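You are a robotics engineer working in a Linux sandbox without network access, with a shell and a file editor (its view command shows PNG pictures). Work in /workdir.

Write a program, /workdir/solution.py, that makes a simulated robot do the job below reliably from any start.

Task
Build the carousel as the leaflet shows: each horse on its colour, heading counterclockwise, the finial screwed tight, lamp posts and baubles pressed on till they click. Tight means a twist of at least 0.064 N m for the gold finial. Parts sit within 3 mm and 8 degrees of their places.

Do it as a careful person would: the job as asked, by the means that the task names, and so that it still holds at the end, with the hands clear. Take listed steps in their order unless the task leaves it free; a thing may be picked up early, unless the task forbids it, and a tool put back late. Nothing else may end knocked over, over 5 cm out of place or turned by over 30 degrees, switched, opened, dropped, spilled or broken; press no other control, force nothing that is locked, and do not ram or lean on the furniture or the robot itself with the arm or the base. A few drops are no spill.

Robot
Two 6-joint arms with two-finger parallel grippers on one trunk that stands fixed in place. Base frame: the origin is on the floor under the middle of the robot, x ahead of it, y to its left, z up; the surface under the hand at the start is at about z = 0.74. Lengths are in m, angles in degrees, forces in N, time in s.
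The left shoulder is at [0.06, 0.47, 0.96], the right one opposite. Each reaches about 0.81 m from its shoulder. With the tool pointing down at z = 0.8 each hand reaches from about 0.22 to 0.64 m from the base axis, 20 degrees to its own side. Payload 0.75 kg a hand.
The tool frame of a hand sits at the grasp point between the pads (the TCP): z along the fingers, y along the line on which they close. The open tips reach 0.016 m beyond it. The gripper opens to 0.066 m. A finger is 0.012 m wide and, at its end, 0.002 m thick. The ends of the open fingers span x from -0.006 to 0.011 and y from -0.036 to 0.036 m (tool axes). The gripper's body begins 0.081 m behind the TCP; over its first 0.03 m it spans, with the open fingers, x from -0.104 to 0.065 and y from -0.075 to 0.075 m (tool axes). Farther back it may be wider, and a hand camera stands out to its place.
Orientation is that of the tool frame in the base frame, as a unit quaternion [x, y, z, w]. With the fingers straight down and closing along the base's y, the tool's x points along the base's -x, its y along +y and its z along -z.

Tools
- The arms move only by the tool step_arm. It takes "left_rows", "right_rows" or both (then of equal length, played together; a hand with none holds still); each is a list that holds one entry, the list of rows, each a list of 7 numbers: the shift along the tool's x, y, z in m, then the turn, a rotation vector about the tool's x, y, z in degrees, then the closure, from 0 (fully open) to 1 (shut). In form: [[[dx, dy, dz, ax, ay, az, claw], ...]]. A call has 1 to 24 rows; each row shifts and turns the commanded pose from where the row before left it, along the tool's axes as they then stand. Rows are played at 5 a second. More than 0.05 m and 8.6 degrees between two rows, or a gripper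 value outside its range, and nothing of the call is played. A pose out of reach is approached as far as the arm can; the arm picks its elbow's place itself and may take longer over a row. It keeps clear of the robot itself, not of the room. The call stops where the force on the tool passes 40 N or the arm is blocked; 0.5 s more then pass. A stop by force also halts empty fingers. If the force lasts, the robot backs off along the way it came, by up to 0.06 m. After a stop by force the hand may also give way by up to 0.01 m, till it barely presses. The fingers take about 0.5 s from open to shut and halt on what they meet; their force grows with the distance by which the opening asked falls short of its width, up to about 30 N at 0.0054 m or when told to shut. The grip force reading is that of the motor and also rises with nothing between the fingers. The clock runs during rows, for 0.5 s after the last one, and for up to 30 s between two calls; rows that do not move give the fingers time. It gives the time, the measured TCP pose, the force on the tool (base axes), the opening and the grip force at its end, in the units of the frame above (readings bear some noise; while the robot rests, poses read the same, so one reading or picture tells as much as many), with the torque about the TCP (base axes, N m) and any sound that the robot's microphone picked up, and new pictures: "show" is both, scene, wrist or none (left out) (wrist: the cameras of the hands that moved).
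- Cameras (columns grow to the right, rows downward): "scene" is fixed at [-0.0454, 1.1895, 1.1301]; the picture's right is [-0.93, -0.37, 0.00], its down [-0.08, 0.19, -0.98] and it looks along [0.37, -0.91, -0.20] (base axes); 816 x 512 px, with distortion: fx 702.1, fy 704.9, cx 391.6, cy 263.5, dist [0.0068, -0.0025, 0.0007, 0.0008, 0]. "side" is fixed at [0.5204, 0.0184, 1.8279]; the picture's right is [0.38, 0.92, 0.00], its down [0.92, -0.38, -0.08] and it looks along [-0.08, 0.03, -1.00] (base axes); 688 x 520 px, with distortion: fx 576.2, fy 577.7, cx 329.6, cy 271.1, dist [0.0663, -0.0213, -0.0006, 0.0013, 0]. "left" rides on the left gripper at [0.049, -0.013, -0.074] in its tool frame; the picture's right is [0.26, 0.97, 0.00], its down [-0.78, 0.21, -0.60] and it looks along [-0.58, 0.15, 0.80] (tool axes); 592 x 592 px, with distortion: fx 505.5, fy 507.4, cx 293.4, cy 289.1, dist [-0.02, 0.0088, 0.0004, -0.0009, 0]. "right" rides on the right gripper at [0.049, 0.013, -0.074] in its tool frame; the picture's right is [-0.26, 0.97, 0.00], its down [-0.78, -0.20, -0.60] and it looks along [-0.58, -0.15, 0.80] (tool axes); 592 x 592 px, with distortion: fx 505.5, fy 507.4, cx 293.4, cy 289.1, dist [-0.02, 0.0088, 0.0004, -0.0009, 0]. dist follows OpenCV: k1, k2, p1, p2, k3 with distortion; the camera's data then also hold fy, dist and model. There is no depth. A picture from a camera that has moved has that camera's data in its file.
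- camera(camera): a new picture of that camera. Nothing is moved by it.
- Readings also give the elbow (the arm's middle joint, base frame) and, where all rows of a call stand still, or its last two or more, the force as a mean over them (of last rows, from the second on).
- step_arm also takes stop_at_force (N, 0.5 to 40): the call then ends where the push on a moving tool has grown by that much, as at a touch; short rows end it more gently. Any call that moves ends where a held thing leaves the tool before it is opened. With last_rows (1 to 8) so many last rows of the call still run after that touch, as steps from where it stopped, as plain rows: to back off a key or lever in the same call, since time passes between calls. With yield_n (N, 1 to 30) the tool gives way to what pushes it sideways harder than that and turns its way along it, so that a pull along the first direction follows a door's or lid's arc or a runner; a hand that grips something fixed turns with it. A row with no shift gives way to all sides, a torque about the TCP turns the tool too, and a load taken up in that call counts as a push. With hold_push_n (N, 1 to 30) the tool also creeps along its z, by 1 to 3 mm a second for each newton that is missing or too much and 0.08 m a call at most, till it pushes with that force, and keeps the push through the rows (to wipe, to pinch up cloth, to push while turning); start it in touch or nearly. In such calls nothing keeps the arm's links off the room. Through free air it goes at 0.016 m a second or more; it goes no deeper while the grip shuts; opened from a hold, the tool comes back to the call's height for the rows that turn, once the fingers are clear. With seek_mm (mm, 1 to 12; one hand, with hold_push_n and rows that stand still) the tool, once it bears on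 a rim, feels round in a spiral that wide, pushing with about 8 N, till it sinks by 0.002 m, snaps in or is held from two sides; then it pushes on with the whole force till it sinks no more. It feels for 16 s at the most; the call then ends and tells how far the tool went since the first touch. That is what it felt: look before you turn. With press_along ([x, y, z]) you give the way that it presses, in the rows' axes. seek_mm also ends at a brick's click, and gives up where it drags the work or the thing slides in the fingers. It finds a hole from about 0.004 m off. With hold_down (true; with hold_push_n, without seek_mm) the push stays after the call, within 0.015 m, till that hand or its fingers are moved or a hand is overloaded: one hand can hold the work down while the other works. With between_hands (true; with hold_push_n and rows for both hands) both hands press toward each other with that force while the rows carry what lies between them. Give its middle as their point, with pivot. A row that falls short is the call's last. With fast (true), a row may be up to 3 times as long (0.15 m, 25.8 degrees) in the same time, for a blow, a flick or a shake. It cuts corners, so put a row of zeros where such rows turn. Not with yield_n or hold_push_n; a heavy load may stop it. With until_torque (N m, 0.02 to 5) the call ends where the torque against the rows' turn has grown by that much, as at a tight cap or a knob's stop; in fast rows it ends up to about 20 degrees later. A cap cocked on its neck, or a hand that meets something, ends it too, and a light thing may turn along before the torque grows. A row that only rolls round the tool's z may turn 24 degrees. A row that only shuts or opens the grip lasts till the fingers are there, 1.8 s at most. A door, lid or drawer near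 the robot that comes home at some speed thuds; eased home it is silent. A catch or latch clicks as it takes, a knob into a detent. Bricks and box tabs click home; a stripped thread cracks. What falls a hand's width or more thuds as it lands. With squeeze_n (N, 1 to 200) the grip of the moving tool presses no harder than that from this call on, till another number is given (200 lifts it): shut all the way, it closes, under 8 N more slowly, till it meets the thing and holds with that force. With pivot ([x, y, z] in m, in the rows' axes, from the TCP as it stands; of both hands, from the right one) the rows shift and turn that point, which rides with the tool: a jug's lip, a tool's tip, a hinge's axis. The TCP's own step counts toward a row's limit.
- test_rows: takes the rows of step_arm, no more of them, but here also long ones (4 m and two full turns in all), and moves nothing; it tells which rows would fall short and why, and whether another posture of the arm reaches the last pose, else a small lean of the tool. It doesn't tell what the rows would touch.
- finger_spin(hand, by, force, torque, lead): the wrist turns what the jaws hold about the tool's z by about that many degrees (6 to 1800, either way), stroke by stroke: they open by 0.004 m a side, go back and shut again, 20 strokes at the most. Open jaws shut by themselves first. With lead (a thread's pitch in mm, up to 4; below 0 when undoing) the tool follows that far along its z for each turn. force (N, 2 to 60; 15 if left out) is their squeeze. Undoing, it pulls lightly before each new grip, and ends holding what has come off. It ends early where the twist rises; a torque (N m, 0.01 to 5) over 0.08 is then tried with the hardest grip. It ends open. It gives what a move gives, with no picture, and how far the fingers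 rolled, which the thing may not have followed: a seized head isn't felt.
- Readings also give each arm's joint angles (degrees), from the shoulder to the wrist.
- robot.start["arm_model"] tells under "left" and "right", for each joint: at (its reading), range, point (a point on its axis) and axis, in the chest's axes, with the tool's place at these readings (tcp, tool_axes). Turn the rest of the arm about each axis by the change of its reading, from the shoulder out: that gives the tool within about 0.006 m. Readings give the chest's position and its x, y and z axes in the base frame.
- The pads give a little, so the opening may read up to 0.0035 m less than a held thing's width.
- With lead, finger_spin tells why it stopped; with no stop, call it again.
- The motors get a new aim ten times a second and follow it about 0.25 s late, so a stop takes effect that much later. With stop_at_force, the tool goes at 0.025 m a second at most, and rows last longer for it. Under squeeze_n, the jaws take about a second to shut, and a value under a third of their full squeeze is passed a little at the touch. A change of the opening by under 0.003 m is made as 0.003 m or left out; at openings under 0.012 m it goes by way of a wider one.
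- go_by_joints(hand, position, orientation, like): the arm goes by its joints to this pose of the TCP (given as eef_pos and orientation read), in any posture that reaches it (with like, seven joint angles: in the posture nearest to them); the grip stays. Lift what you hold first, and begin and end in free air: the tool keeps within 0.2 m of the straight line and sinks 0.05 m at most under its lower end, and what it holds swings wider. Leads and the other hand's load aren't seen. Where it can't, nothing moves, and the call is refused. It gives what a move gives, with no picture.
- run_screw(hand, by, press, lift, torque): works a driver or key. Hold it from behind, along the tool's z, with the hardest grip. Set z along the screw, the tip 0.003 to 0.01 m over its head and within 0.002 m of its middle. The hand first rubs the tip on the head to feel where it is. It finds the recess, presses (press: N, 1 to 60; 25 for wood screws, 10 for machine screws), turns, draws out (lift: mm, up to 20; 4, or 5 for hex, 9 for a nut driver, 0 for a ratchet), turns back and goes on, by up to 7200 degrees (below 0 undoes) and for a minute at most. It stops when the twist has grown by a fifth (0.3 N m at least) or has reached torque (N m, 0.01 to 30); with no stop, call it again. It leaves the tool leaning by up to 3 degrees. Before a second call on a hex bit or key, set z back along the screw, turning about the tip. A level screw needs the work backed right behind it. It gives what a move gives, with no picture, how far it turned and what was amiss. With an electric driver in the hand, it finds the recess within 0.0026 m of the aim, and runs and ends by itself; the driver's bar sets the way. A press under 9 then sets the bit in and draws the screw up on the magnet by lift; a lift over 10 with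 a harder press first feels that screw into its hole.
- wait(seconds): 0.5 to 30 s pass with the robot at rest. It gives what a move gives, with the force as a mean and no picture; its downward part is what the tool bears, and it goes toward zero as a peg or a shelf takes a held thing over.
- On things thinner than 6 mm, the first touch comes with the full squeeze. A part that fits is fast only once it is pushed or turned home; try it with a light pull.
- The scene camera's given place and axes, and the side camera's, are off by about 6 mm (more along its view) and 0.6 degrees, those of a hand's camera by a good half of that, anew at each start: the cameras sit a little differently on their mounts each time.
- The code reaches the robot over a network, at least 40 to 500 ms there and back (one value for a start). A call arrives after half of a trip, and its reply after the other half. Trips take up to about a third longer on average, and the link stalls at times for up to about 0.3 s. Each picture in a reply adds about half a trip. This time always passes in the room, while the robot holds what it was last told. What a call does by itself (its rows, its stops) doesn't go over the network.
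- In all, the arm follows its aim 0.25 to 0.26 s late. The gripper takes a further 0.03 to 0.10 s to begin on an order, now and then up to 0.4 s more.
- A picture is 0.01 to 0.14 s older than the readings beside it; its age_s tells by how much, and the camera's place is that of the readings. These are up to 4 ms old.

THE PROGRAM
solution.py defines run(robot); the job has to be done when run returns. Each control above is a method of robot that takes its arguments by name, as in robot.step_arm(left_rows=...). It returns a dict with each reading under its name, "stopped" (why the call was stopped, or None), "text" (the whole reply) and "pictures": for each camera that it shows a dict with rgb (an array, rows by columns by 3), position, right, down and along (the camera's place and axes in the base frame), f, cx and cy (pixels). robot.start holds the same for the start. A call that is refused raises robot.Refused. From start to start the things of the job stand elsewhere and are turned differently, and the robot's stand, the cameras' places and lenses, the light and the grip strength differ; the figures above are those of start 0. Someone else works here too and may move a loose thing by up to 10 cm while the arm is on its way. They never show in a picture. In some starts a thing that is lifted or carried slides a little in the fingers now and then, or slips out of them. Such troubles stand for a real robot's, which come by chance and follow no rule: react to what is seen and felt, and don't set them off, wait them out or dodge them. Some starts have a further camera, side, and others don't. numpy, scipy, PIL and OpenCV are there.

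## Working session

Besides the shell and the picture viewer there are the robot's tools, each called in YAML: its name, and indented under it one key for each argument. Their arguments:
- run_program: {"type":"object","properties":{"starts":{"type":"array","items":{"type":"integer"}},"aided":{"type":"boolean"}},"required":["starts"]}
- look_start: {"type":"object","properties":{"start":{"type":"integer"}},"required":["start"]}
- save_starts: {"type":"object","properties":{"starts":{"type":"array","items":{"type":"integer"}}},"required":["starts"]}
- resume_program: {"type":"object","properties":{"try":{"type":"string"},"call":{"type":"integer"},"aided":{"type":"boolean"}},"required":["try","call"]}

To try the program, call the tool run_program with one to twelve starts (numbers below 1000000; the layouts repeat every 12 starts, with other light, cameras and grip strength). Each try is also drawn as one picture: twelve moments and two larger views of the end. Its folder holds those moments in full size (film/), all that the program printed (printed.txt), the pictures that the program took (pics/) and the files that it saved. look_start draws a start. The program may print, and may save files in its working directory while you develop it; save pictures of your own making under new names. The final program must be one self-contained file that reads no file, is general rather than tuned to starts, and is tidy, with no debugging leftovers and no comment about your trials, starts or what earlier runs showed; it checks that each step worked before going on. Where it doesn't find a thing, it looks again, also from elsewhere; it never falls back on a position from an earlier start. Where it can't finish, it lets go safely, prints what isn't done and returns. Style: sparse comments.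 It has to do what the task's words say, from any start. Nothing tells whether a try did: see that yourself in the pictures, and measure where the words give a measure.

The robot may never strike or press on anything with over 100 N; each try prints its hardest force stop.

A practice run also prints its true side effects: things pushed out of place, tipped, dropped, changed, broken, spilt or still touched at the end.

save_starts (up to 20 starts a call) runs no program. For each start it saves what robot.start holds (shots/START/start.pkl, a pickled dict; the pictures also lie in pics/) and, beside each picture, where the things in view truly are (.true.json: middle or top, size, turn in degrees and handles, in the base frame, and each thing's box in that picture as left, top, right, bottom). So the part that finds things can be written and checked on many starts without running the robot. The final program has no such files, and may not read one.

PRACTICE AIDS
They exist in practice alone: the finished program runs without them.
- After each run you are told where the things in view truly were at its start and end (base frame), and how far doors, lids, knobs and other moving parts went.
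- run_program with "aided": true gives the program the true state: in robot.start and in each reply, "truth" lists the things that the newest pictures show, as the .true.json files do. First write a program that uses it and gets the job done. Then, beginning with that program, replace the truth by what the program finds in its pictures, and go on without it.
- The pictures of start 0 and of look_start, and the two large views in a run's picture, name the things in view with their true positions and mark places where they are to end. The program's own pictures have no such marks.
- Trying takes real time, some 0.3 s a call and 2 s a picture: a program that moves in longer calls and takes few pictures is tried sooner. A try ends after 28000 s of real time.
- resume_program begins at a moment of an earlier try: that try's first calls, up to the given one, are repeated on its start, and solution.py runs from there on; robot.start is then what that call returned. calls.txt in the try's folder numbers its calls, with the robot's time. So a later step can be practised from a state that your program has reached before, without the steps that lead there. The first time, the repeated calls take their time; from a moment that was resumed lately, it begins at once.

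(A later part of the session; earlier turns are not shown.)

```bash
cd /workdir; cat src/62_parts.py src/64_grips.py
```

```text
# ---------------------------------------------------------------- finding the parts

class Kind:
    """A sort of part. `period` is the turn about its axis after which it is the same (0: round), `rests` are the
    tilts at which it stands or lies, `mouth` is how deep it goes into or onto its place, `grip` is the height and
    width of the piece that the fingers take, and `pinches` are height, width, least and greatest skew of the odd
    grips that do for moving it."""

    def __init__(self, name, shape, colour, period, rests, mouth, grip, pinches=()):
        self.name, self.shape, self.colour = name, shape, colour
        self.period, self.rests, self.mouth = period * DEG, np.array(rests) * DEG, mouth * MM
        self.grip_height, self.width = np.array(grip) * MM
        self.pinches = np.reshape(pinches, (-1, 4)) * (MM, MM, DEG, DEG)


POST = Kind("lamp post", post_shape(), GOLD, 0, (0, 90, 90, 90, 70, 110), 5.3, (34, 13.4),
            [(4, 13.6, 0, 25), (32, 13.4, 0, 25), (38, 13.4, 0, 25), (23, 46, 78, 90)])
BAUBLE = Kind("bauble", bauble_shape(), PURPLE, 0, (0, 83, 83, 83, 50, 130), 4.8, (12.5, 16),
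              [(14.3, 16.3, 0, 30), (14.3, 16.3, 30, 90)])
FINIAL = Kind("finial", finial_shape(), GOLD, 0, (0, 86, 86, 108), 2, (8, 24), [(6, 24, 0, 25), (22, 15.6, 0, 30)])
LOWER = Kind("lower column", column_shape(TEAL), TEAL, 90, (0, 90, 90, 180), 10, (43, 34), [(30, 34, 0, 15), (17, 34, 0, 15)])
UPPER = Kind("upper column", column_shape(WHITE), WHITE, 90, (0, 90), 10, (43, 34), [(30, 34, 0, 15)])
CANOPY = Kind("canopy", canopy_shape(), PINK, 90, (0, 0, 8), 54, (38, 30))
HORSES = [Kind(f"{name} horse", horse_shape(colour), colour, 360, (0, 90), 10, (81, 4))
          for name, colour in zip(("purple", "white", "pink", "teal"), PATCHES)]
COLUMNS = LOWER, UPPER
SEARCH_ORDER = [CANOPY, HORSES[0], HORSES[2], HORSES[3], LOWER, UPPER, HORSES[1], BAUBLE, FINIAL, POST]
SEARCH_AREA = np.dstack([FLOOR_PLAN, ground(FLOOR_PLAN)])[1::3, 1::3]


def facing(period, pose, goal):
    """The goal, turned about its axis by whole periods (0: by any angle) to be nearest to this attitude."""
    angle = np.arctan2(*(inv(goal) @ pose)[1::-1, 0])
    return goal @ turn(Z, period * round(angle / period) if period else angle)


def socketed(poses):
    return (norm(poses[..., None, :2, 3] - TRAY_SOCKETS, axis=-1).min(-1) < 8 * MM) & (poses[..., 2, 2] > 0.99)


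def dropped(shape, poses):
    """The poses lowered or raised till the shape touches the ground or the floor of a socket."""
    points = apply(poses, shape.tips)
    return shift(z=(ground(points) - points[..., 2]).max(1) - SOCKET_DEPTH * socketed(poses)) @ poses


def likeness(shape, poses, views, count=90):
    """For each pose, how well the pictures show the shape's colours there and not beside it; 1 at best."""
    owner = shape.owner[:count]
    points, colours = apply(poses, shape.points[:count]), shape.colours[owner]
    normals = shape.normals[owner] @ np.swapaxes(poses[:, :3, :3], 1, 2)
    agreed, seen = np.zeros((2, 2, len(poses)))
    for view in views:
        facing = (unit(view.pose[:3, 3] - points) * normals).sum(-1)
        pixels = view.project(np.array([points, points + 3 * MM * normals]))
        weight = np.clip([3 * facing, 1.6 - 4 * np.abs(facing)], 0, 1) * view.shows(pixels) * (colours < OTHER)
        agreed, seen = agreed + (view.share(pixels, colours) * weight).sum(2), seen + weight.sum(2)
    inside, beside = agreed / (seen + 0.02 * len(owner) * (1 + len(views)))
    return inside - 0.6 * beside


def best_views(point, views, count):
    """The nearest views that show this point."""
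    showing = [v for v in views if v.shows(v.project(point + 0.008 * np.eye(4, 3, -1))).any()]
    return sorted(showing, key=lambda v: norm(v.pose[:3, 3] - point))[:count]


def poll(points, views, colours):
    """The share of the views that show one of these colours at each point."""
    votes, voters = 0, 0.4
    for view in views:
        pixels = view.project(points)
        shown = view.shows(pixels) & (unit(view.pose[:3, 3] - points)[..., 2] > 0.35)
        votes, voters = votes + sum(view.share(pixels, colour) for colour in colours) * shown, voters + shown
    return np.float32(votes / voters)


def disc_mask(radius):
    return cv2.getStructuringElement(cv2.MORPH_ELLIPSE, (2 * radius + 1,) * 2)


def colour_spots(colour, views, area, count):
    """Places above these cells of the search area where the views agree on a colour."""
    points = SEARCH_AREA[area] + np.array([7, 17, 30, 46])[:, None, None] * (0, 0, MM)
    votes = np.zeros((len(points), *area.shape), np.float32)
    votes[:, area] = np.maximum(poll(points, views, [colour]) - 0.5 * poll(points, views, [WOOD, GREY]), 0)
    votes = np.array([cv2.GaussianBlur(layer, (0, 0), 0.6) for layer in votes])
    top = votes.max(0)
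    peaks = (top >= cv2.dilate(top, disc_mask(3))) & (top > 0.12) & area
    return points[votes.argmax(0)[peaks], np.flatnonzero(peaks[area])][np.argsort(-top[peaks])[:count]]


def guess_poses(kind, spot, views, count=400):
    """Resting poses of a part about this spot that look most like the pictures, and the best likeness."""
    shape = kind.shape
    spins = RANDOM.uniform(0, 2 * np.pi, (2, count))
    if kind in HORSES:
        spins[1] = RANDOM.choice((-90, 90), count) * DEG
    poses = turn(Z, spins[0]) @ turn(Y, RANDOM.choice(kind.rests, count)) @ turn(Z, spins[1])
    anchors = RANDOM.choice(shape.points[shape.colours[shape.owner] == kind.colour], (count, 2)).mean(1)
    poses[:, :3, 3] = spot - apply(poses, anchors[:, None])[:, 0]
    poses = dropped(shape, poses)
    scores = likeness(shape, poses, views, 50)
    return poses[np.argsort(-scores)[:32]], scores.max()


def climb(shape, poses, views):
    """Slides and turns each pose on the ground toward more likeness, keeping fewer and fewer of them."""
    for size, keep in ((1, 24), (0.8, 16), (0.7, 10), (0.5, 6), (0.35, 4), (0.25, 3)):
        steps = size * RANDOM.normal(0, 1, (3, len(poses), 200 // len(poses)))
        steps[:, :, 0] = 0
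        middles = apply(poses, shape.middle[None])
        tries = shift(*steps[:2] * (2.5 * MM + shape.radius / 25)) @ shift(*middles.T).swapaxes(0, 1) @ turn(
            Z, steps[2] * 7 * MM / shape.radius) @ shift(*-middles.T).swapaxes(0, 1) @ poses[:, None]
        tries = dropped(shape, tries.reshape(-1, 4, 4))
        scores = likeness(shape, tries, views).reshape(len(poses), -1)
        best = np.argsort(-scores.max(1))[:keep]
        poses = tries.reshape(len(poses), -1, 4, 4)[best, scores[best].argmax(1)]
    return poses, scores[best].max(1)


def anchored(kind, start, spread=(5, 5, 5, 10, 10, 10), axes=None):
    """A prior for fit_shape that holds a part near the pose `start`, with this spread in mm and degrees
    along and about the frame `axes`, or about the part's middle."""
    middle = shift(*kind.shape.middle)
    axes = shift(*(start @ middle)[:3, 3]) if axes is None else axes
    spread = np.array(spread) * np.repeat([MM, DEG], 3)

    def prior(pose):
        lever = np.eye(6)
        lever[:3, 3:] = np.cross(axes[:3, 3] - (pose @ middle)[:3, 3], np.eye(3))
        root = np.kron(np.eye(2), axes[:3, :3].T) @ lever / spread[:, None]
        stiffness = root.T @ root
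        if not kind.period:
            stiffness[3:, 3:] += 1e6 * np.outer(pose[:3, 2], pose[:3, 2])
        return stiffness, gap(pose @ middle, start @ middle)
    return prior


def search(kind, views, things, wanted, area, least):
    """Poses of up to so many parts of a kind, in views that are covered by the things known so far."""
    found, guesses, shape = [], [], kind.shape
    for spot in colour_spots(kind.colour, views, area, 10 + 3 * wanted):
        near = best_views(spot, views, 5)
        if near:
            guesses.append((*guess_poses(kind, spot, near, 800 if kind in HORSES else 400), near))
    guesses.sort(key=lambda guess: -guess[1])
    fits = []
    for poses, _, near in guesses[:4 + 2 * wanted]:
        poses, scores = climb(shape, poses, near)
        if scores[0] > 0.2:
            starts = [poses[0], *(p for p in poses[1:] if norm(p[:3, 2] - poses[0][:3, 2]) > 0.4)]
            fits += [refine(kind, right_way_round(kind, start, near), near, things)
                     for start in starts + look_alikes(kind, poses[0])]
    for pose, quality in sorted(fits, key=lambda fit: -fit[1]):
        if len(found) < wanted and quality > least and not any(overlap(shape, pose, shape, other) for other in found):
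            found.append(pose)
    return found


def look_alikes(kind, pose):
    """Poses that are easily taken for this one."""
    if kind in (BAUBLE, FINIAL):
        bulk = np.array([0, 0, 11 * MM if kind is BAUBLE else 7 * MM])
        turns = np.r_[[np.eye(4)], turn(Z, np.arange(0, 360, 45) * DEG) @ turn(Y, kind.rests[1])]
        return list(dropped(kind.shape, shift(*apply(pose, [bulk])[0]) @ turns @ shift(*-bulk)))
    if kind is POST and abs(pose[2, 2]) < 0.85 or kind in HORSES:
        middle = apply(pose, kind.shape.middle[None])[0]
        return [shift(*middle) @ turn(Z, np.pi) @ shift(*-middle) @ pose]
    return [pose @ turn(Z, 45 * DEG)] if kind is CANOPY else []


def right_way_round(kind, pose, views):
    """A part's pose, end for end if it is the lower column and the views show its pale tenon at the other end."""
    def paleness(pose):
        points, total = apply(pose, np.c_[disc(4), [10] * 16] * MM), 0
        for view in views:
            pixels = view.project(points)
            weight = np.clip(unit(points - view.pose[:3, 3]) @ pose[:3, 2] - 0.15, 0, 0.5) * view.shows(pixels)
            total += weight @ (view.share(pixels, PALE) + view.share(pixels, WOOD) - 0.4)
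        return total

    other = pose @ shift(z=60 * MM) @ turn(X, np.pi)
    return dropped(kind.shape, other[None])[0] if kind is LOWER and paleness(other) > paleness(pose) + 0.3 else pose


def refine(kind, start, views, things, prior=None, reaches=(7, 4, 3, 2)):
    """Fits a part's edges; gives the pose and how good it is, from 0 to 1."""
    near = [(shape, pose) for shape, pose in things if norm(pose[:3, 3] - start[:3, 3]) < 0.3]
    pose, met, _, _ = fit_shape(kind.shape, start, views[:4], prior or anchored(kind, start), near, reaches)
    return pose, np.sqrt(met * max(likeness(kind.shape, pose[None], views, 300)[0], 0))


def squared(kind, pose, views, others, trust):
    """A column's pose, turned about its axis till its square ends lie on edges in the pictures.

    `trust` favours the turn that it has."""
    key = Shape([(corners, index % OTHER) for index, (corners, _) in enumerate(key_faces(kind.colour))])
    turns = np.arange(-45, 45)[:, None] * DEG
    poses = pose @ turn(Z, turns[:, 0])
    scores = np.zeros(len(poses))
    for view in views:
        shade = cv2.GaussianBlur(np.log(np.float32(view.rgb) + 20), (0, 0), 0.7)
        for index, turned in enumerate(poses):
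            points, normals, _ = view.outline(key, turned, [(BARREL, pose), *others], 1.5)
            if len(points):
                a, b = (cv2.remap(shade, np.float32(view.project(points) + k * normals)[None], None, cv2.INTER_LINEAR)[0]
                        for k in (-1, 1))
                scores[index] += (np.sqrt(norm(a - b, axis=1).clip(0, 0.4)) - 0.22).sum()
    return poses[np.argmax(cv2.GaussianBlur(scores[:, None], (0, 0), 1.2)[:, 0] * (1 + trust * bell(turns, 6 * DEG)))]


def overlap(shape, pose, other, other_pose):
    """Whether two shapes stand in the same place."""
    distances = cKDTree(apply(other_pose, other.points)).query(apply(pose, shape.points[:200]))[0]
    return (distances < 2.5 * MM).mean() > 0.2

# ---------------------------------------------------------------- grips

SLANTS = np.array([0, 15, 25, 33, 40, 47, 54, 62, 75, 90, 105, 120, 135, -15, -25, -33, -40, -47, -54, -62, -75, -90,
                   -105, -120, -135]) * DEG
SLANT_COSTS = np.where(np.abs(SLANTS) > 80 * DEG, np.inf, 0.5 * SLANTS ** 2)
SPIN_STEP = 7.5 * DEG
SPINS = turn(Z, np.arange(48) * SPIN_STEP)
FINGER_ROOM, RELEASE_ROOM, HOVER, LINE_UP = np.array([11, 5, 35, 12]) * MM
HOP_COST = 3.0


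def holds(kind, lying=False):
    """For each slant of the fingers against a part's axis, the part's pose in the hand that pinches it.

    At positive slants the camera is above the fingers when the part is upright."""
    sin, cos = np.abs(np.sin(SLANTS)), np.cos(SLANTS)
    depth = kind.width / 2 if kind not in HORSES else 6 * MM if lying else 20 * MM
    beyond = np.minimum(8 * MM * sin, depth - MM - PAD_HALF * np.abs(cos))
    height = kind.grip_height - PAD_HALF * (1 - sin) * np.sign(cos)
    return shift(*PAD_END) @ turn(Y, np.pi - SLANTS) @ shift(np.sign(SLANTS) * beyond, 0, -height)


def grips(kind, poses):
    """The hand's pose for each pose of a part, slant and spin."""
    return np.reshape([pose @ SPINS @ inv(holds(kind, pose[2, 2] < 0.8))[:, None] for pose in poses],
                      (-1, len(SLANTS), len(SPINS), 4, 4))


def levelled(kind, pose):
    """A round part's pose, turned about its axis till its y axis is level."""
    return pose if kind.period else pose @ turn(Z, np.arctan2(-pose[2, 1], -pose[2, 0]))


def effort(arm, tools, terrain, opening, rise=HOVER / 2):
    """A cost for working at each of these tool poses, which are reached from above; infinite where it cannot be."""
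    shape, tools = tools.shape[:-2], tools.reshape(-1, 4, 4)
    cost = np.where(tools[:, 2, 2] < 0.1, 0, np.inf)
    q = arm.joints(tools)
    cost += arm.cost(q) + 0.3 * arm.cost(arm.joints(raised(tools, rise), q))
    good = np.isfinite(cost)
    good[good] = terrain.clears(tools[good], opening)
    good[good] = terrain.spares(arm, q[good])
    cost[good] += 1.0 * ~terrain.clears(tools[good], opening, 3 * MM)
    return np.where(good, cost, np.inf).reshape(shape)


def alike(kind, costs):
    """The least of the costs of spins that give the same grip."""
    return costs.reshape(*costs.shape[:-1], -1, round(kind.period / SPIN_STEP) or 1).min(-2)


def symmetries(kind):
    return SPINS[::round(kind.period / SPIN_STEP) or 1]


def attitudes(azimuths, leans, spins):
    """Turns of the tool in which its fingers close about level."""
    azimuth, lean, spin = combos(azimuths, leans, spins) * DEG
    poses = turn(Z, azimuth) @ turn(Y, np.pi - lean) @ turn(Z, spin)
    return poses[np.abs(poses[:, 2, 1]) < 0.4]


def odd_grips(part, turns, depths):
    """Yields sets of grips with these turns that do for moving a part: tool poses, their opening and their costs."""
    skews = np.arcsin(np.minimum(np.abs(turns[:, :3, 1] @ part.pose[:3, 2]), 1))
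    for height, width, least, greatest in part.kind.pinches:
        for most, depth in itertools.product((greatest,) if least else (8 * DEG, greatest), depths):
            chosen = (skews >= least) & (skews <= most)
            tools = shift(*apply(part.pose, [(0, 0, height)])[0]) @ turns[chosen] @ shift(-PAD_END[0], 0, -depth * MM)
            costs = 2 * np.minimum(skews[chosen], 0.6) + 3 * np.abs(tools[:, 2, 1]) + 0.5 * tools[:, 2, 2] + 0.2 * depth - 1.6
            if len(tools):
                yield tools, width + 8 * MM + 15 * MM * np.sin(most - least), costs


def any_grip(part, arm, terrain):
    """The best of the odd grips: its cost, the tool's pose and the opening."""
    best = np.inf, None, None
    turns = attitudes(range(0, 360, 10), range(0, 60, 5), range(0, 360, 10))
    for tools, opening, costs in odd_grips(part, turns, (10.5, 13)):
        costs = costs + effort(arm, tools, terrain, opening)
        if costs.min() < best[0]:
            best = costs.min(), tools[costs.argmin()], opening
    return best


def efforts(kind, poses, arms, terrain, room, rise=HOVER / 2):
    """The effort for each arm, pose of a part, slant and spin."""
    return np.array([effort(arm, grips(kind, poses), terrain, kind.width + room, rise) for arm in arms])


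def best_grip(part, arms, terrain, ahead=0.0, onward=(0.5, 0.5)):
    """The cheapest grip on a part: its cost, the arm, the tool's pose and the opening.

    `ahead` holds the costs that follow each arm, slant and spin, `onward` those that follow each arm's odd grips."""
    kind, options = part.kind, []
    pose = levelled(kind, part.pose)
    tools = grips(kind, [pose])[0]
    for room, penalty in ((FINGER_ROOM, 0), (7 * MM, 0.7)):
        costs = efforts(kind, pose[None], arms, terrain, room)[:, 0] + ahead + 6 * np.abs(tools[..., 2, 1]) + penalty
        side, slant, spin = np.unravel_index(costs.argmin(), costs.shape)
        options.append((costs.min(), arms[side], tools[slant, spin], kind.width + room))
    for arm, later in zip(arms, onward):
        if min(option[0] for option in options) > later + 1.5:
            cost, tool, opening = any_grip(part, arm, terrain)
            options.append((cost + later, arm, tool, opening))
    return min(options, key=lambda option: option[0])


def best_pose(arm, poses, terrain, room, extra=0.0, rise=HOVER / 2):
    """Of these poses for the part in the hand and their equals, the cheapest: its cost, index and pose."""
    if not len(poses):
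        return np.inf, None, None
    poses = poses[:, None] @ symmetries(arm.part.kind)
    costs = effort(arm, poses @ inv(arm.hold), terrain, arm.opening + room, rise) + np.reshape(extra, (-1, 1))
    index = np.unravel_index(costs.argmin(), costs.shape)
    return costs[index], index[0], poses[index]


def free_spots(radius, arms, terrain):
    """Places on free, level ground near either arm and between them."""
    heights = terrain.heights
    level = np.abs(heights - ground(FLOOR_PLAN)) + cv2.morphologyEx(heights, cv2.MORPH_GRADIENT, disc_mask(1)) < MM
    level[tuple(cells(TRAY_SOCKETS).T)] = False
    level &= FLOOR_PLAN[..., 0] > -0.29
    spare = CELL * cv2.distanceTransform(np.uint8(level & (heights < -0.02)), cv2.DIST_L2, 3) - radius
    fair = np.where(spare > 8 * MM, np.minimum(spare, 0.045), -9) - 0.03 * norm(FLOOR_PLAN - (-0.1, 0), axis=2)
    off = np.array([np.abs(norm(FLOOR_PLAN - arm.base[:2, 3], axis=2) - 0.48) for arm in arms])
    scores = [fair - 0.3 * remoteness for remoteness in (*off, off.max(0))]
    return [FLOOR_PLAN[np.unravel_index(score.argmax(), score.shape)] for score in scores if score.max() > -1]


def resting_places(part, arms, terrain):
    """Poses in which a part can be put down: standing, and lying if it lies now."""
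    kind, lying = part.kind, part.pose[2, 2] < 0.8
    attitudes = list(turn(Z, np.arange(0, kind.period or 1e-6, 30 * DEG)))
    if lying and kind is not CANOPY:
        spin = np.arctan2(part.pose[2, 1], -part.pose[2, 0])
        attitudes += list(turn(Z, np.arange(0, 360, 30) * DEG) @ turn(Y, kind.rests[1]) @ turn(Z, spin))
    spots = free_spots(kind.shape.radius if lying or kind is CANOPY else 20 * MM, arms, terrain)
    places = [shift(*spot) @ attitude @ shift(z=-kind.shape.middle[2]) for spot in spots for attitude in attitudes]
    return dropped(kind.shape, np.reshape(places, (-1, 4, 4)))


class Route:
    """The cheapest way to get a part to one of the goals, by putting it down and taking it anew where need be."""

    def __init__(self, part, goals, arms, terrain):
        kind = part.kind
        self.places = resting_places(part, arms, terrain)
        rests = alike(kind, efforts(kind, self.places, arms, terrain, FINGER_ROOM))
        ahead = alike(kind, efforts(kind, goals, arms, terrain, RELEASE_ROOM, kind.mouth + LINE_UP)).min(1)
        ahead = ahead + SLANT_COSTS[:, None]
        wobbly = (self.places[:, 2, 2] > 0.9) * (kind is POST) * 2.0
        for _ in range(3):
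            self.worth = (rests + ahead[:, None]).min((0, 2, 3), initial=np.inf) + HOP_COST + wobbly
            ahead = np.minimum(ahead, (rests + self.worth[:, None, None]).min(1, initial=np.inf))
        tilting = np.abs(self.places[:, 2, 2] - part.pose[2, 2])
        onward = (rests.min((2, 3)) + self.worth + 10 * tilting).min(1, initial=np.inf) + 1
        self.cost, self.arm, self.tool, self.opening = best_grip(
            part, arms, terrain, np.tile(ahead, len(SPINS) // ahead.shape[2]), onward)


def longest_stroke(arm, pose, hold, terrain):
    """The longest row of hand poses that turns the finial clockwise where it stands."""
    tools = np.tile(pose @ SPINS[::-1] @ inv(hold), (2, 1, 1))
    costs, q = effort(arm, tools, terrain, FINIAL.width + FINGER_ROOM), arm.joints(tools)
    best, first = slice(0, 0), 0
    for last in range(len(tools)):
        if costs[last] > 2.5:
            first = last + 1
        elif np.abs(q[last] - q[last - 1]).max() > 20 * DEG:
            first = last
        if best.stop - best.start < last + 1 - first <= 22:
            best = slice(first, last + 1)
    return tools[best]
```

```bash
cd /workdir; cat src/66_raking.py src/70_bench.py src/80_hands.py
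```

```text
# ---------------------------------------------------------------- pushing parts out of corners

PUSH_LENGTHS = np.array([12, 22, 34]) * MM
PUSH_GRID = combos(*[np.arange(-36, 37) * 4 * MM] * 2).T
RAKE_GAP, RAKE_HALVES = 4 * MM, np.array([8, 5]) * MM


class Raking:
    """Plans the pushes that bring a part to where a hand gets at it, from every spot near it.

    A bauble goes where it is pushed; the other parts roll square to their axis or slide along it."""

    def __init__(self, part, arms, terrain):
        self.part, self.terrain = part, terrain
        points = apply(part.pose, part.shape.points[:150])
        self.body = points - np.r_[part.middle[:2], points[:, 2].min()]
        spots = part.middle[:2] + PUSH_GRID[np.argsort(norm(PUSH_GRID, axis=1))]
        spots = np.c_[spots, ground(spots)]
        bodies = np.float32(spots[:, None]) + np.float32(self.body)
        sunk = (terrain.height(bodies, 0) > bodies[..., 2] + 2.5 * MM) & (norm(bodies[..., :2] - KEY_SPOT, axis=2) > 13 * MM)
        self.spots = spots[np.r_[True, ~sunk[1:].any(1) & (spots[1:, 2] < 0)]]
        self.axle = part.kind is not BAUBLE and abs(part.pose[2, 2]) < 0.8
        self.headings = np.arctan2(*part.pose[1::-1, 2]) * self.axle + np.arange(0, 360, 90 if self.axle else 15) * DEG
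        self.ahead, self.aside = np.moveaxis(turn(Z, self.headings)[:, None, :3, :2], -1, 0)
        self.backs = RAKE_GAP - (self.body @ self.ahead[:, 0].T).min(0)
        ends, tolls = self.outcomes()
        blocked = np.where(self.roomy(), 0, np.inf)
        distance = np.min([norm(self.spots[:, :2] - arm.base[:2, 3], axis=1) for arm in arms], 0)
        self.worth = 10 * distance + 14 * ~self.easy(arms)
        for _ in range(12):
            self.costs = tolls + self.worth[ends].mean(0)
            self.worth = np.minimum(self.worth, (self.costs + blocked).min((1, 2)))

    def outcomes(self):
        """For each stray, spot, heading and length of a push the spot where it ends, and what the push costs."""
        spots, tree = self.spots, cKDTree(self.spots[:, :2])
        moves = self.ahead[..., :2] * PUSH_LENGTHS[:, None]
        strays = turn(Z, np.array([-1, 0, 1]) * (6 if self.axle else 13) * DEG)[:, :2, :2] * [[[1]], [[1.15]], [[1]]]
        rubs, ends = tree.query(spots[:, None, None, :2] + (moves @ strays[:, None])[:, None])
        halfway = tree.query(spots[:, None, None, :2] + moves / 2)[0]
        perched = (ground(spots[:, None] + self.body[self.body[:, 2] < 1.5 * MM]) != spots[:, 2:]).mean(1)
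        falls = spots[:, None, None, 2] - spots[ends, 2]
        tolls = np.maximum(rubs + halfway - 5.6 * MM, 0) / (2 * MM) + 4 * perched[ends] + 5 * (falls > 0) + 30 * (falls < 0)
        return ends, 1 + tolls.mean(0)

    def roomy(self):
        """For each spot, heading and length, whether there seems to be room for the rake's foot."""
        def free(aside, share):
            along = share * (PUSH_LENGTHS + RAKE_GAP) - self.backs[:, None] - RAKE_HALVES[1]
            feet = self.spots[:, None, None] + along[..., None] * self.ahead + aside * MM * self.aside
            return self.terrain.height(feet, 9 * MM) < feet[..., 2] + 3 * MM

        return np.any([free(aside, 0) & free(aside, 0.5) & free(aside, 1) for aside in (-4, 0, 4)], 0)

    def easy(self, arms):
        """For each spot, whether a hand would get at the part there."""
        offsets = self.spots - self.spots[0]
        probes = offsets[(np.abs(wrap(offsets[:, :2], 12 * MM)) < MM).all(1)]
        good = np.zeros(len(probes), bool)
        turns = attitudes(self.headings[0] / DEG + np.arange(0, 360, 22.5), (20, 35, 47), (0, 180))
        for arm, (tools, opening, costs) in itertools.product(arms, odd_grips(self.part, turns, [10.5])):
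            costs = costs + effort(arm, shift(*probes[~good].T)[:, None] @ tools, self.terrain, opening)
            good[~good] = costs.min(1) < 3.5
        return good[cKDTree(probes).query(offsets, 2)[1]].all(1)

    def pushes(self, rake):
        """The best next pushes with the foot of the shape `rake`: its first poses, their shifts and their costs."""
        options = combos(range(len(self.headings)), range(len(PUSH_LENGTHS)), range(4), (-15, -5, -2, 0, 2, 5, 15))
        heading, length, quarter, aside = options.astype(int)
        broad = quarter % 2
        starts = shift(*self.spots[0]) @ turn(Z, self.headings[heading]) @ shift(
            -self.backs[heading] - RAKE_HALVES[broad], aside * MM, RAKE_GAP) @ turn(Z, quarter * 90 * DEG)
        shifts = self.ahead[heading, 0] * (PUSH_LENGTHS[length, None] + RAKE_GAP)
        good = np.abs(aside) * MM < RAKE_HALVES[1 - broad] - 2.5 * MM + 15 * MM * self.axle * (heading % 2)
        for share in np.linspace(0, 1, 5):
            good[good] = self.terrain.headroom(shift(*share * shifts[good].T) @ starts[good], rake.points, 3 * MM) > MM
        costs = 4 * self.costs[0, heading, length] + 0.8 * (1 - broad) + 0.1 * np.abs(aside)
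        good &= costs < costs[good].min(initial=np.inf) + 5
        return starts[good], shifts[good], costs[good]

# ---------------------------------------------------------------- the bench as the robot knows it

WORK_AREA = (np.abs(SEARCH_AREA[..., :2] - (-0.06, 0)) < (0.27, 0.56)).all(2)
ON_DECK = norm(SEARCH_AREA[..., :2], axis=2) < DECK_RADIUS
SWEEPS = ([(0.13, 0.02), (0.1, 0.17), (0.1, 0.34), (-0.04, 0.42), (-0.19, 0.36), (-0.03, 0.22), (-0.19, 0.15), (-0.17, -0.02)],
          [(0.12, 0.09), (0.12, 0.26), (0.04, 0.46), (-0.13, 0.48), (-0.25, 0.3), (-0.11, 0.28), (-0.1, 0.1), (-0.26, 0.05)])
DECK_IN_PLACE = DECK, np.eye(4)


class Part:
    """One of the things to be fitted; its pose is the last one known."""

    def __init__(self, kind):
        self.kind, self.shape, self.pose, self.state = kind, kind.shape, None, MISSING

    @property
    def middle(self):
        return apply(self.pose, [self.shape.middle])[0]


class Bench:
    """Both arms, the parts and the fixed things around them."""

    def __init__(self, robot):
        self.robot = robot
        self.arms = [Arm(robot, side) for side in ("left", "right")]
        self.parts = [Part(kind) for kind in SEARCH_ORDER for _ in range(4 if kind in (POST, BAUBLE) else 1)]
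        self.clutter = np.zeros_like(WORK_AREA)
        self.scenery = np.float32(np.maximum(0.06, TABLE_Z + 1.9 * (FLOOR_PLAN[..., 0] - 0.15)))

    def those(self, state, *kinds):
        return [part for part in self.parts if part.state == state and (not kinds or part.kind in kinds)]

    def things(self, *without):
        """The (shape, pose) pairs of the deck and of the parts that lie about or are fitted."""
        return [DECK_IN_PLACE] + [(p.shape, p.pose) for p in self.those(LOOSE) + self.those(FITTED) if p not in without]

    def terrain(self, *without):
        return Terrain(self.scenery, self.things(*without))

    def other(self, arm):
        return self.arms[arm is self.arms[0]]

    def nearer(self, point):
        """The free arm, or the one that is nearer to this point."""
        return min(self.arms, key=lambda arm: (arm.part is not None, norm(arm.base[:2, 3] - point[:2])))

    def surroundings(self, arm):
        other = self.other(arm)
        return Terrain(self.scenery, self.things(), limbs(other) + burden(other))

    def move(self, arm, q):
        """Takes an arm to a posture, round the parts and the other arm."""
        travel(arm, q, self.surroundings(arm))

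    def move_to_best(self, arm, postures, costs):
        """Takes an arm to the cheapest of these postures that it can get to; gives its index."""
        for _ in range(min(len(postures), 4)):
            index = costs.argmin()
            try:
                self.move(arm, postures[index])
                return index
            except NoWay:
                costs = costs + 9 * bell((postures - postures[index]) * JOINT_WEIGHTS, 15 * DEG)
        raise NoWay(f"the {arm.side} camera cannot be brought there")

    def park(self, arm):
        if np.abs(arm.q - PARKED).max() > 6 * DEG:
            self.move(arm, PARKED)

    def look_at(self, arm, target, distance, sight=DOWN, margin=0.03):
        """Takes a picture of a point, from as near to this line of sight as the arm can."""
        self.park(self.other(arm))
        q, sights, cost = viewpoints(arm, target, distance * np.array([0.85, 1, 1.15]), self.terrain(), margin)
        self.move_to_best(arm, q, cost + 8 * norm(sights - sight, axis=1) ** 2 + 0.2 * norm(q - arm.q, axis=1))
        return arm.look()

    def find_deck(self, arm):
        for target in ((0, 0, 0), (0, 0.15, 0), (0, -0.15, 0), (-0.12, 0, 0), (-0.12, 0.25, 0), (-0.12, -0.25, 0)):
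            view = self.look_at(arm, np.array(target), 0.34, margin=0.07)
            guess = spot_deck(view, 0.3, np.arange(0, 360, 10) * DEG)
            sighting = guess is not None and sight_deck(view, guess)
            if sighting:
                arm.stand = inv(guess) @ arm.stand
                arm.calibrate(view.q, *sighting)
                return view
        raise Trouble("the carousel's deck is not to be seen")

    def calibrate(self, arm, count=10):
        """Looks at the deck from postures that differ as much as they can; gives the views."""
        views = [self.find_deck(arm)]
        terrain, visited = self.terrain(), [arm.q]
        while len(views) < count:
            if len(visited) > 2 * count:
                raise Trouble("the deck is not seen well enough")
            margin = 0.06 if len(views) < 4 else 0.025
            q, sights, cost = viewpoints(arm, np.zeros(3), (0.17, 0.22, 0.28, 0.34), terrain, margin)
            novelty = norm((q[:, None] - visited) * (3, 2, 1.5, 1, 1, 0.8), axis=2).min(1)
            cost = 0.3 * cost + 0.12 * norm(q - arm.q, axis=1) + 9 * (sights[:, 2] > -0.55) - novelty
            visited.append(q[self.move_to_best(arm, q, cost)])
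            view = arm.look()
            guess = spot_deck(view, 0.07, np.arange(-8, 9, 4) * DEG)
            sighting = guess is not None and sight_deck(view, guess)
            if sighting:
                arm.calibrate(view.q, *sighting)
                views.append(view)
        for view in views:
            arm.locate(view)
        return views

    def sweep(self, arm, spots):
        """Pictures of this arm's half of the bench."""
        return [self.look_at(arm, np.array([x, -arm.signs[0] * y, TRAY_Z]), 0.3) for x, y in spots]

    def bareness(self, views):
        for view in views:
            view.cover([DECK_IN_PLACE])
        return poll(SEARCH_AREA, views, [WOOD, GREY])

    def platform(self):
        """A height map of what the arms stand on."""
        left, right = (arm.base[:3, 3] for arm in self.arms)
        ahead = (FLOOR_PLAN - left[:2]) @ unit(np.cross(left - right, -DOWN))[:2]
        beside = np.minimum(norm(FLOOR_PLAN - left[:2], axis=2), norm(FLOOR_PLAN - right[:2], axis=2))
        return np.select([beside < 0.125, ahead < 0.13], [left[2], left[2] - 0.11], TABLE_Z)

    def map_scenery(self, views):
        """Whatever wide thing hides the table, and is neither deck nor canopy, counts as a steep mound."""
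        known = norm(SEARCH_AREA[..., :2], axis=2) < 0.105
        for canopy in self.those(LOOSE, CANOPY):
            known |= norm(SEARCH_AREA[..., :2] - canopy.pose[:2, 3], axis=2) < 0.09
        clutter = cv2.morphologyEx(np.uint8((self.bareness(views) < 0.4) & ~known), cv2.MORPH_OPEN, disc_mask(7))
        clutter |= np.maximum.accumulate(clutter * (SEARCH_AREA[..., 0] > TRAY_HIGH[0]))
        self.clutter = cv2.dilate(clutter, disc_mask(1)) > 0
        wide = cv2.resize(np.uint8(self.clutter), FLOOR_PLAN.shape[1::-1], interpolation=cv2.INTER_NEAREST)
        mound = 0.01 * wide + 2.2 * CELL * cv2.distanceTransform(wide, cv2.DIST_L2, 3)
        mound = np.minimum(mound, np.where(FLOOR_PLAN[..., 0] > TRAY_HIGH[0], 0.35, 0.11))
        self.scenery = np.float32(np.max([ground(FLOOR_PLAN), TABLE_Z + mound, self.platform()], 0))
        stamp(self.scenery, TRAY, np.eye(4))

    def seek(self, views, kinds=SEARCH_ORDER):
        """Looks in these views for the missing parts, first off the deck and then on it."""
        bare = self.bareness(views)
        busy = (cv2.dilate(np.uint8(bare < 0.5), disc_mask(2)) > 0) & ~self.clutter
        for on_deck, kind in itertools.product((False, True), kinds):
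            missing, things = self.those(MISSING, kind), self.things()
            if missing:
                area = ON_DECK if on_deck else WORK_AREA & (bare < 0.3 if kind is CANOPY else busy)
                for view in views:
                    view.cover(things[on_deck:])
                found = search(kind, views, things, len(missing), area, 0.55 if on_deck else 0.35)
                for part, pose in zip(missing, found):
                    part.pose, part.state = pose, LOOSE

    def review(self, views):
        """Counts those loose parts as missing whose places these views show without them."""
        for part in self.those(LOOSE):
            near = [view for view in views if view.holds(view.project(apply(part.pose, part.shape.points[:20]))).all()]
            for view in near:
                view.cover(self.things(part))
            near = [view for view in near if view.shows(view.project(apply(part.pose, part.shape.points[:40]))).mean() > 0.7]
            if near and likeness(part.shape, climb(part.shape, part.pose[None], near[:3])[0][:1], near[:3])[0] < 0.15:
                part.state = MISSING

    def survey(self):
        """Calibrates the arms and finds the parts and the things around them."""
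        views = []
        for arm in self.arms:
            views += self.calibrate(arm) + self.sweep(arm, SWEEPS[0])
        self.map_bench(views)
        if self.those(MISSING):
            self.map_bench(views + [view for arm in self.arms for view in self.sweep(arm, SWEEPS[1])])

    def map_bench(self, views):
        self.seek(views, [CANOPY])
        self.map_scenery(views)
        self.seek(views)

    def find(self):
        """Looks for the missing parts: about where they were, then all over the bench."""
        views = []
        for part in self.those(MISSING):
            if part.state == MISSING and part.pose is not None:
                spot = np.r_[part.middle[:2], ground(part.middle)]
                near = [self.look_at(self.nearer(spot), spot, 0.27, unit(DOWN + (x, y, 0)))
                        for x, y in ((-0.2, 0), (0.3, 0.6), (0.3, -0.6))]
                self.review(near)
                self.seek(near)
                views += near
        for spots in SWEEPS:
            if self.those(MISSING):
                views += [view for arm in self.arms for view in self.sweep(arm, spots)]
                self.review(views)
                self.seek(views)

# ---------------------------------------------------------------- picking up and putting down

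RESTING_SPREAD, HELD_SPREAD = (6, 6, 1.5, 2, 2, 15), (3, 0.5, 3, 3, 10, 3)
PINCH = shift(PAD_END[0], 0, 10 * MM)


def best_fit(fits):
    return max(fits, key=lambda fit: fit[1])


def clamped(hold):
    """A part's pose in the hand once the pads have set its axis square to them or along them."""
    axis = hold[:3, 2]
    return PINCH @ twist(np.r_[0, 0, 0, between(axis, axis * ((0, 1, 0) if abs(axis[1]) > 0.9 else (1, 0, 1)))]) @ inv(PINCH) @ hold


class Hands(Bench):
    """Picks parts up, measures how they sit in the hand and puts them down."""

    def measure(self, part, pose, views, spread=(3, 3, 3, 5, 5, 5)):
        """Fits a part to close views, from about this pose; gives the pose and how good it is."""
        kind, things = part.kind, self.things(part)
        spread = (*spread[:5], 0.7) if kind in COLUMNS else spread
        starts = pose @ turn(Z, np.array([0, -6, 6] if kind is CANOPY else [0]) * DEG)
        return best_fit(refine(kind, start, views, things, anchored(kind, start, spread), (10, 6, 4, 3, 2, 2))
                        for start in starts)

    def square_up(self, column, pose, views, trust=0.15):
        """A column's pose with the turn of its square ends measured anew."""
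        turned = squared(column.kind, pose, views, self.things(column), trust)
        return self.measure(column, turned, views, (1, 1, 1, 2, 2, 2))[0]

    def sight(self, part, views):
        """Sets a loose part's pose right by close views."""
        kind, things = part.kind, self.things(part)
        for view in views:
            view.cover(things)
        near = climb(part.shape, part.pose[None], views)[0][0]
        fits = [refine(kind, start, views, things, anchored(kind, start, RESTING_SPREAD), (12, 7, 4, 3, 2))
                for start in (part.pose, near, *look_alikes(kind, near))]
        pose, quality = best_fit([(fits[0][0], fits[0][1] + 0.04), *fits])
        if quality < 0.4:
            part.state = MISSING
            raise Trouble(f"the {kind.name} is not where it was")
        part.pose = right_way_round(kind, facing(kind.period * (kind not in COLUMNS), part.pose, pose), views)

    def examine(self, column):
        """Finds out how the square ends of a loose column are turned."""
        if socketed(column.pose):
            column.pose = shift(*column.pose[:3, 3])
            return
        arm, end = self.nearer(column.middle), column.pose[:3, 3]
        toward = unit(column.pose[:2, 2] + 0.3 * (end - arm.base[:3, 3])[:2])
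        views = [self.look_at(arm, end, 0.18, unit(turn(Z, side * 40 * DEG)[:3, :2] @ toward + 0.5 * DOWN), 0.02)
                 for side in (-1, 1)]
        self.sight(column, views)
        column.pose = self.square_up(column, column.pose, views, 0)

    def lookout(self, arm, tool):
        """A posture short of a grip from which the camera sees the part."""
        tools = raised(tool @ shift(z=-0.04), np.arange(0.01, 0.12, 0.01))
        q = arm.joints(tools, arm.joints(tool))
        free = self.terrain().passes(arm, q, 12 * MM) & (norm(arm.tool(q) - tools, axis=(1, 2)) < 0.02)
        if not free.any():
            raise Trouble("there is no room above the part")
        return q[free.argmax()]

    def grasp(self, arm, part, tool, opening):
        """Takes a part with this pose of the hand and lifts it; False if a close look shows that it lies otherwise."""
        self.park(self.other(arm))
        arm.rest(2, FULL_OPENING)
        self.move(arm, self.lookout(arm, tool))
        known, middle = part.pose, shift(*part.shape.middle)
        self.sight(part, [arm.look()])
        if (norm(gap(known @ middle, part.pose @ middle).reshape(2, 3), axis=1) > (5 * MM, 10 * DEG)).any():
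            return False
        tool = part.pose @ inv(known) @ tool
        above = max(arm.tool()[2, 3] - tool[2, 3], 0.02)
        arm.glide(raised(tool, above), raised(tool, 15 * MM), opening=opening)
        arm.poise(raised(tool, 5 * MM), PAD_END, 2 * MM, 2)
        arm.land(tool)
        arm.confirm(tool, 3 * MM)
        hold, planned = inv(arm.tool()) @ part.pose, inv(tool) @ part.pose
        arm.rest(5, 0)
        arm.part, arm.hold, part.state = part, clamped(shift(y=(planned - hold)[1, 3]) @ hold), HELD
        arm.lift(above)
        if part.kind not in HORSES:
            self.feel_hold(arm)
        elif arm.opening > 5 * MM:
            raise Trouble("the fingers have missed the horse's pole")
        return True

    def refit_hold(self, arm, views, fit):
        """Measures how the part sits in the hand, even if it has slid or swung there; False if it is not made out."""
        fits = [fit(arm.held())]
        if fits[0][1] < 0.6:
            x, z, swing = RANDOM.normal(0, (5 * MM, 5 * MM, 25 * DEG), (1500, 3)).T
            poses = arm.tool() @ PINCH @ shift(x, 0, z) @ turn(Y, swing) @ inv(PINCH) @ arm.hold
            fits += [fit(pose) for pose in poses[np.argsort(-likeness(arm.part.shape, poses, views))[:3]]]
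        pose, quality = best_fit([(fits[0][0], fits[0][1] + 0.03), *fits])
        if quality > 0.35:
            arm.hold = inv(arm.tool()) @ pose
        return quality > 0.35

    def feel_hold(self, arm):
        """Measures the hold with the hand's own camera."""
        view, kind = arm.look(), arm.part.kind
        view.cover([])
        self.refit_hold(arm, [view], lambda start: refine(
            kind, start, [view], [], anchored(kind, start, HELD_SPREAD, arm.tool() @ PINCH), (16, 10, 6, 4, 3)))

    def hover(self, arm, tool):
        """Brings a hand over this pose, as high as suits the arm."""
        self.park(self.other(arm))
        heights = np.linspace(HOVER, LINE_UP, 5)
        q = arm.joints(raised(tool, heights), arm.joints(tool))
        self.move(arm, q[np.argmin(np.minimum(arm.cost(q), 9) - 40 * heights)])

    def let_go(self, arm, pose, state):
        arm.slacken()
        width, terrain = max(arm.opening + MM, arm.part.kind.width), self.terrain()
        roomy = terrain.clears(raised(arm.tool(), 4 * MM)[None], width + FINGER_ROOM)[0]
        arm.release(pose, state)
        arm.rest(3, width + (FINGER_ROOM if roomy else RELEASE_ROOM))
        arm.lift(HOVER, pace=0.01)

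    def put_down(self, arm, pose, state=LOOSE):
        tool = pose @ inv(arm.hold)
        self.hover(arm, tool)
        arm.poise(raised(tool, 7 * MM), PAD_END, 2 * MM, 2)
        arm.land(raised(tool, -3 * MM))
        arm.confirm(raised(tool, -MM), 6 * MM)
        self.let_go(arm, pose, state)

    def set_aside(self, arm):
        """Puts the part in this hand down in the open: at rest if that can be done, or else to be looked for."""
        part, terrain = arm.part, self.terrain()
        part.pose = arm.held()
        places = resting_places(part, self.arms, terrain)
        cost, _, place = best_pose(arm, places, terrain, FINGER_ROOM, 2.0 * (part.kind is POST) * places[:, 2, 2])
        if np.isfinite(cost):
            return self.put_down(arm, place)
        attitudes = turn(Z, np.arange(0, 360, 30) * DEG)[:, None] @ [part.pose, turn(Y, np.pi) @ arm.hold]
        attitudes[..., :3, 3] = 0
        places = [shift(*spot) @ attitudes for spot in free_spots(part.shape.radius, self.arms, terrain)]
        places = dropped(part.shape, np.reshape(places, (-1, 4, 4)) @ shift(*-part.shape.middle))
        places = raised(places, np.array([[0], [5], [10]]) * MM).reshape(-1, 4, 4)
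        cost, _, place = best_pose(arm, places, terrain, FINGER_ROOM, 300 * apply(places, [part.shape.middle])[:, 0, 2])
        if not np.isfinite(cost):
            raise Trouble(f"there is no place to put the {part.kind.name} down")
        self.put_down(arm, place, MISSING)
        self.find()

    def fetch(self, part, goals):
        """Ends with the part in a hand that can bring it to one of the goals; gives that arm."""
        for _ in range(7):
            terrain = self.terrain(part)
            route = Route(part, goals, self.arms, terrain)
            if part.state != LOOSE or not np.isfinite(route.cost):
                raise Trouble(f"no hand can bring the {part.kind.name} to its place")
            if self.grasp(route.arm, part, route.tool, route.opening):
                direct = best_pose(route.arm, goals, terrain, RELEASE_ROOM, rise=part.kind.mouth + LINE_UP)[0]
                onward, _, place = best_pose(route.arm, route.places, terrain, FINGER_ROOM, route.worth)
                if np.isfinite(direct) and direct < onward + 1:
                    return route.arm
                if np.isfinite(onward):
                    self.put_down(route.arm, place)
                else:
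                    self.set_aside(route.arm)
        raise Trouble(f"the {part.kind.name} does not come into a useful grip")
```

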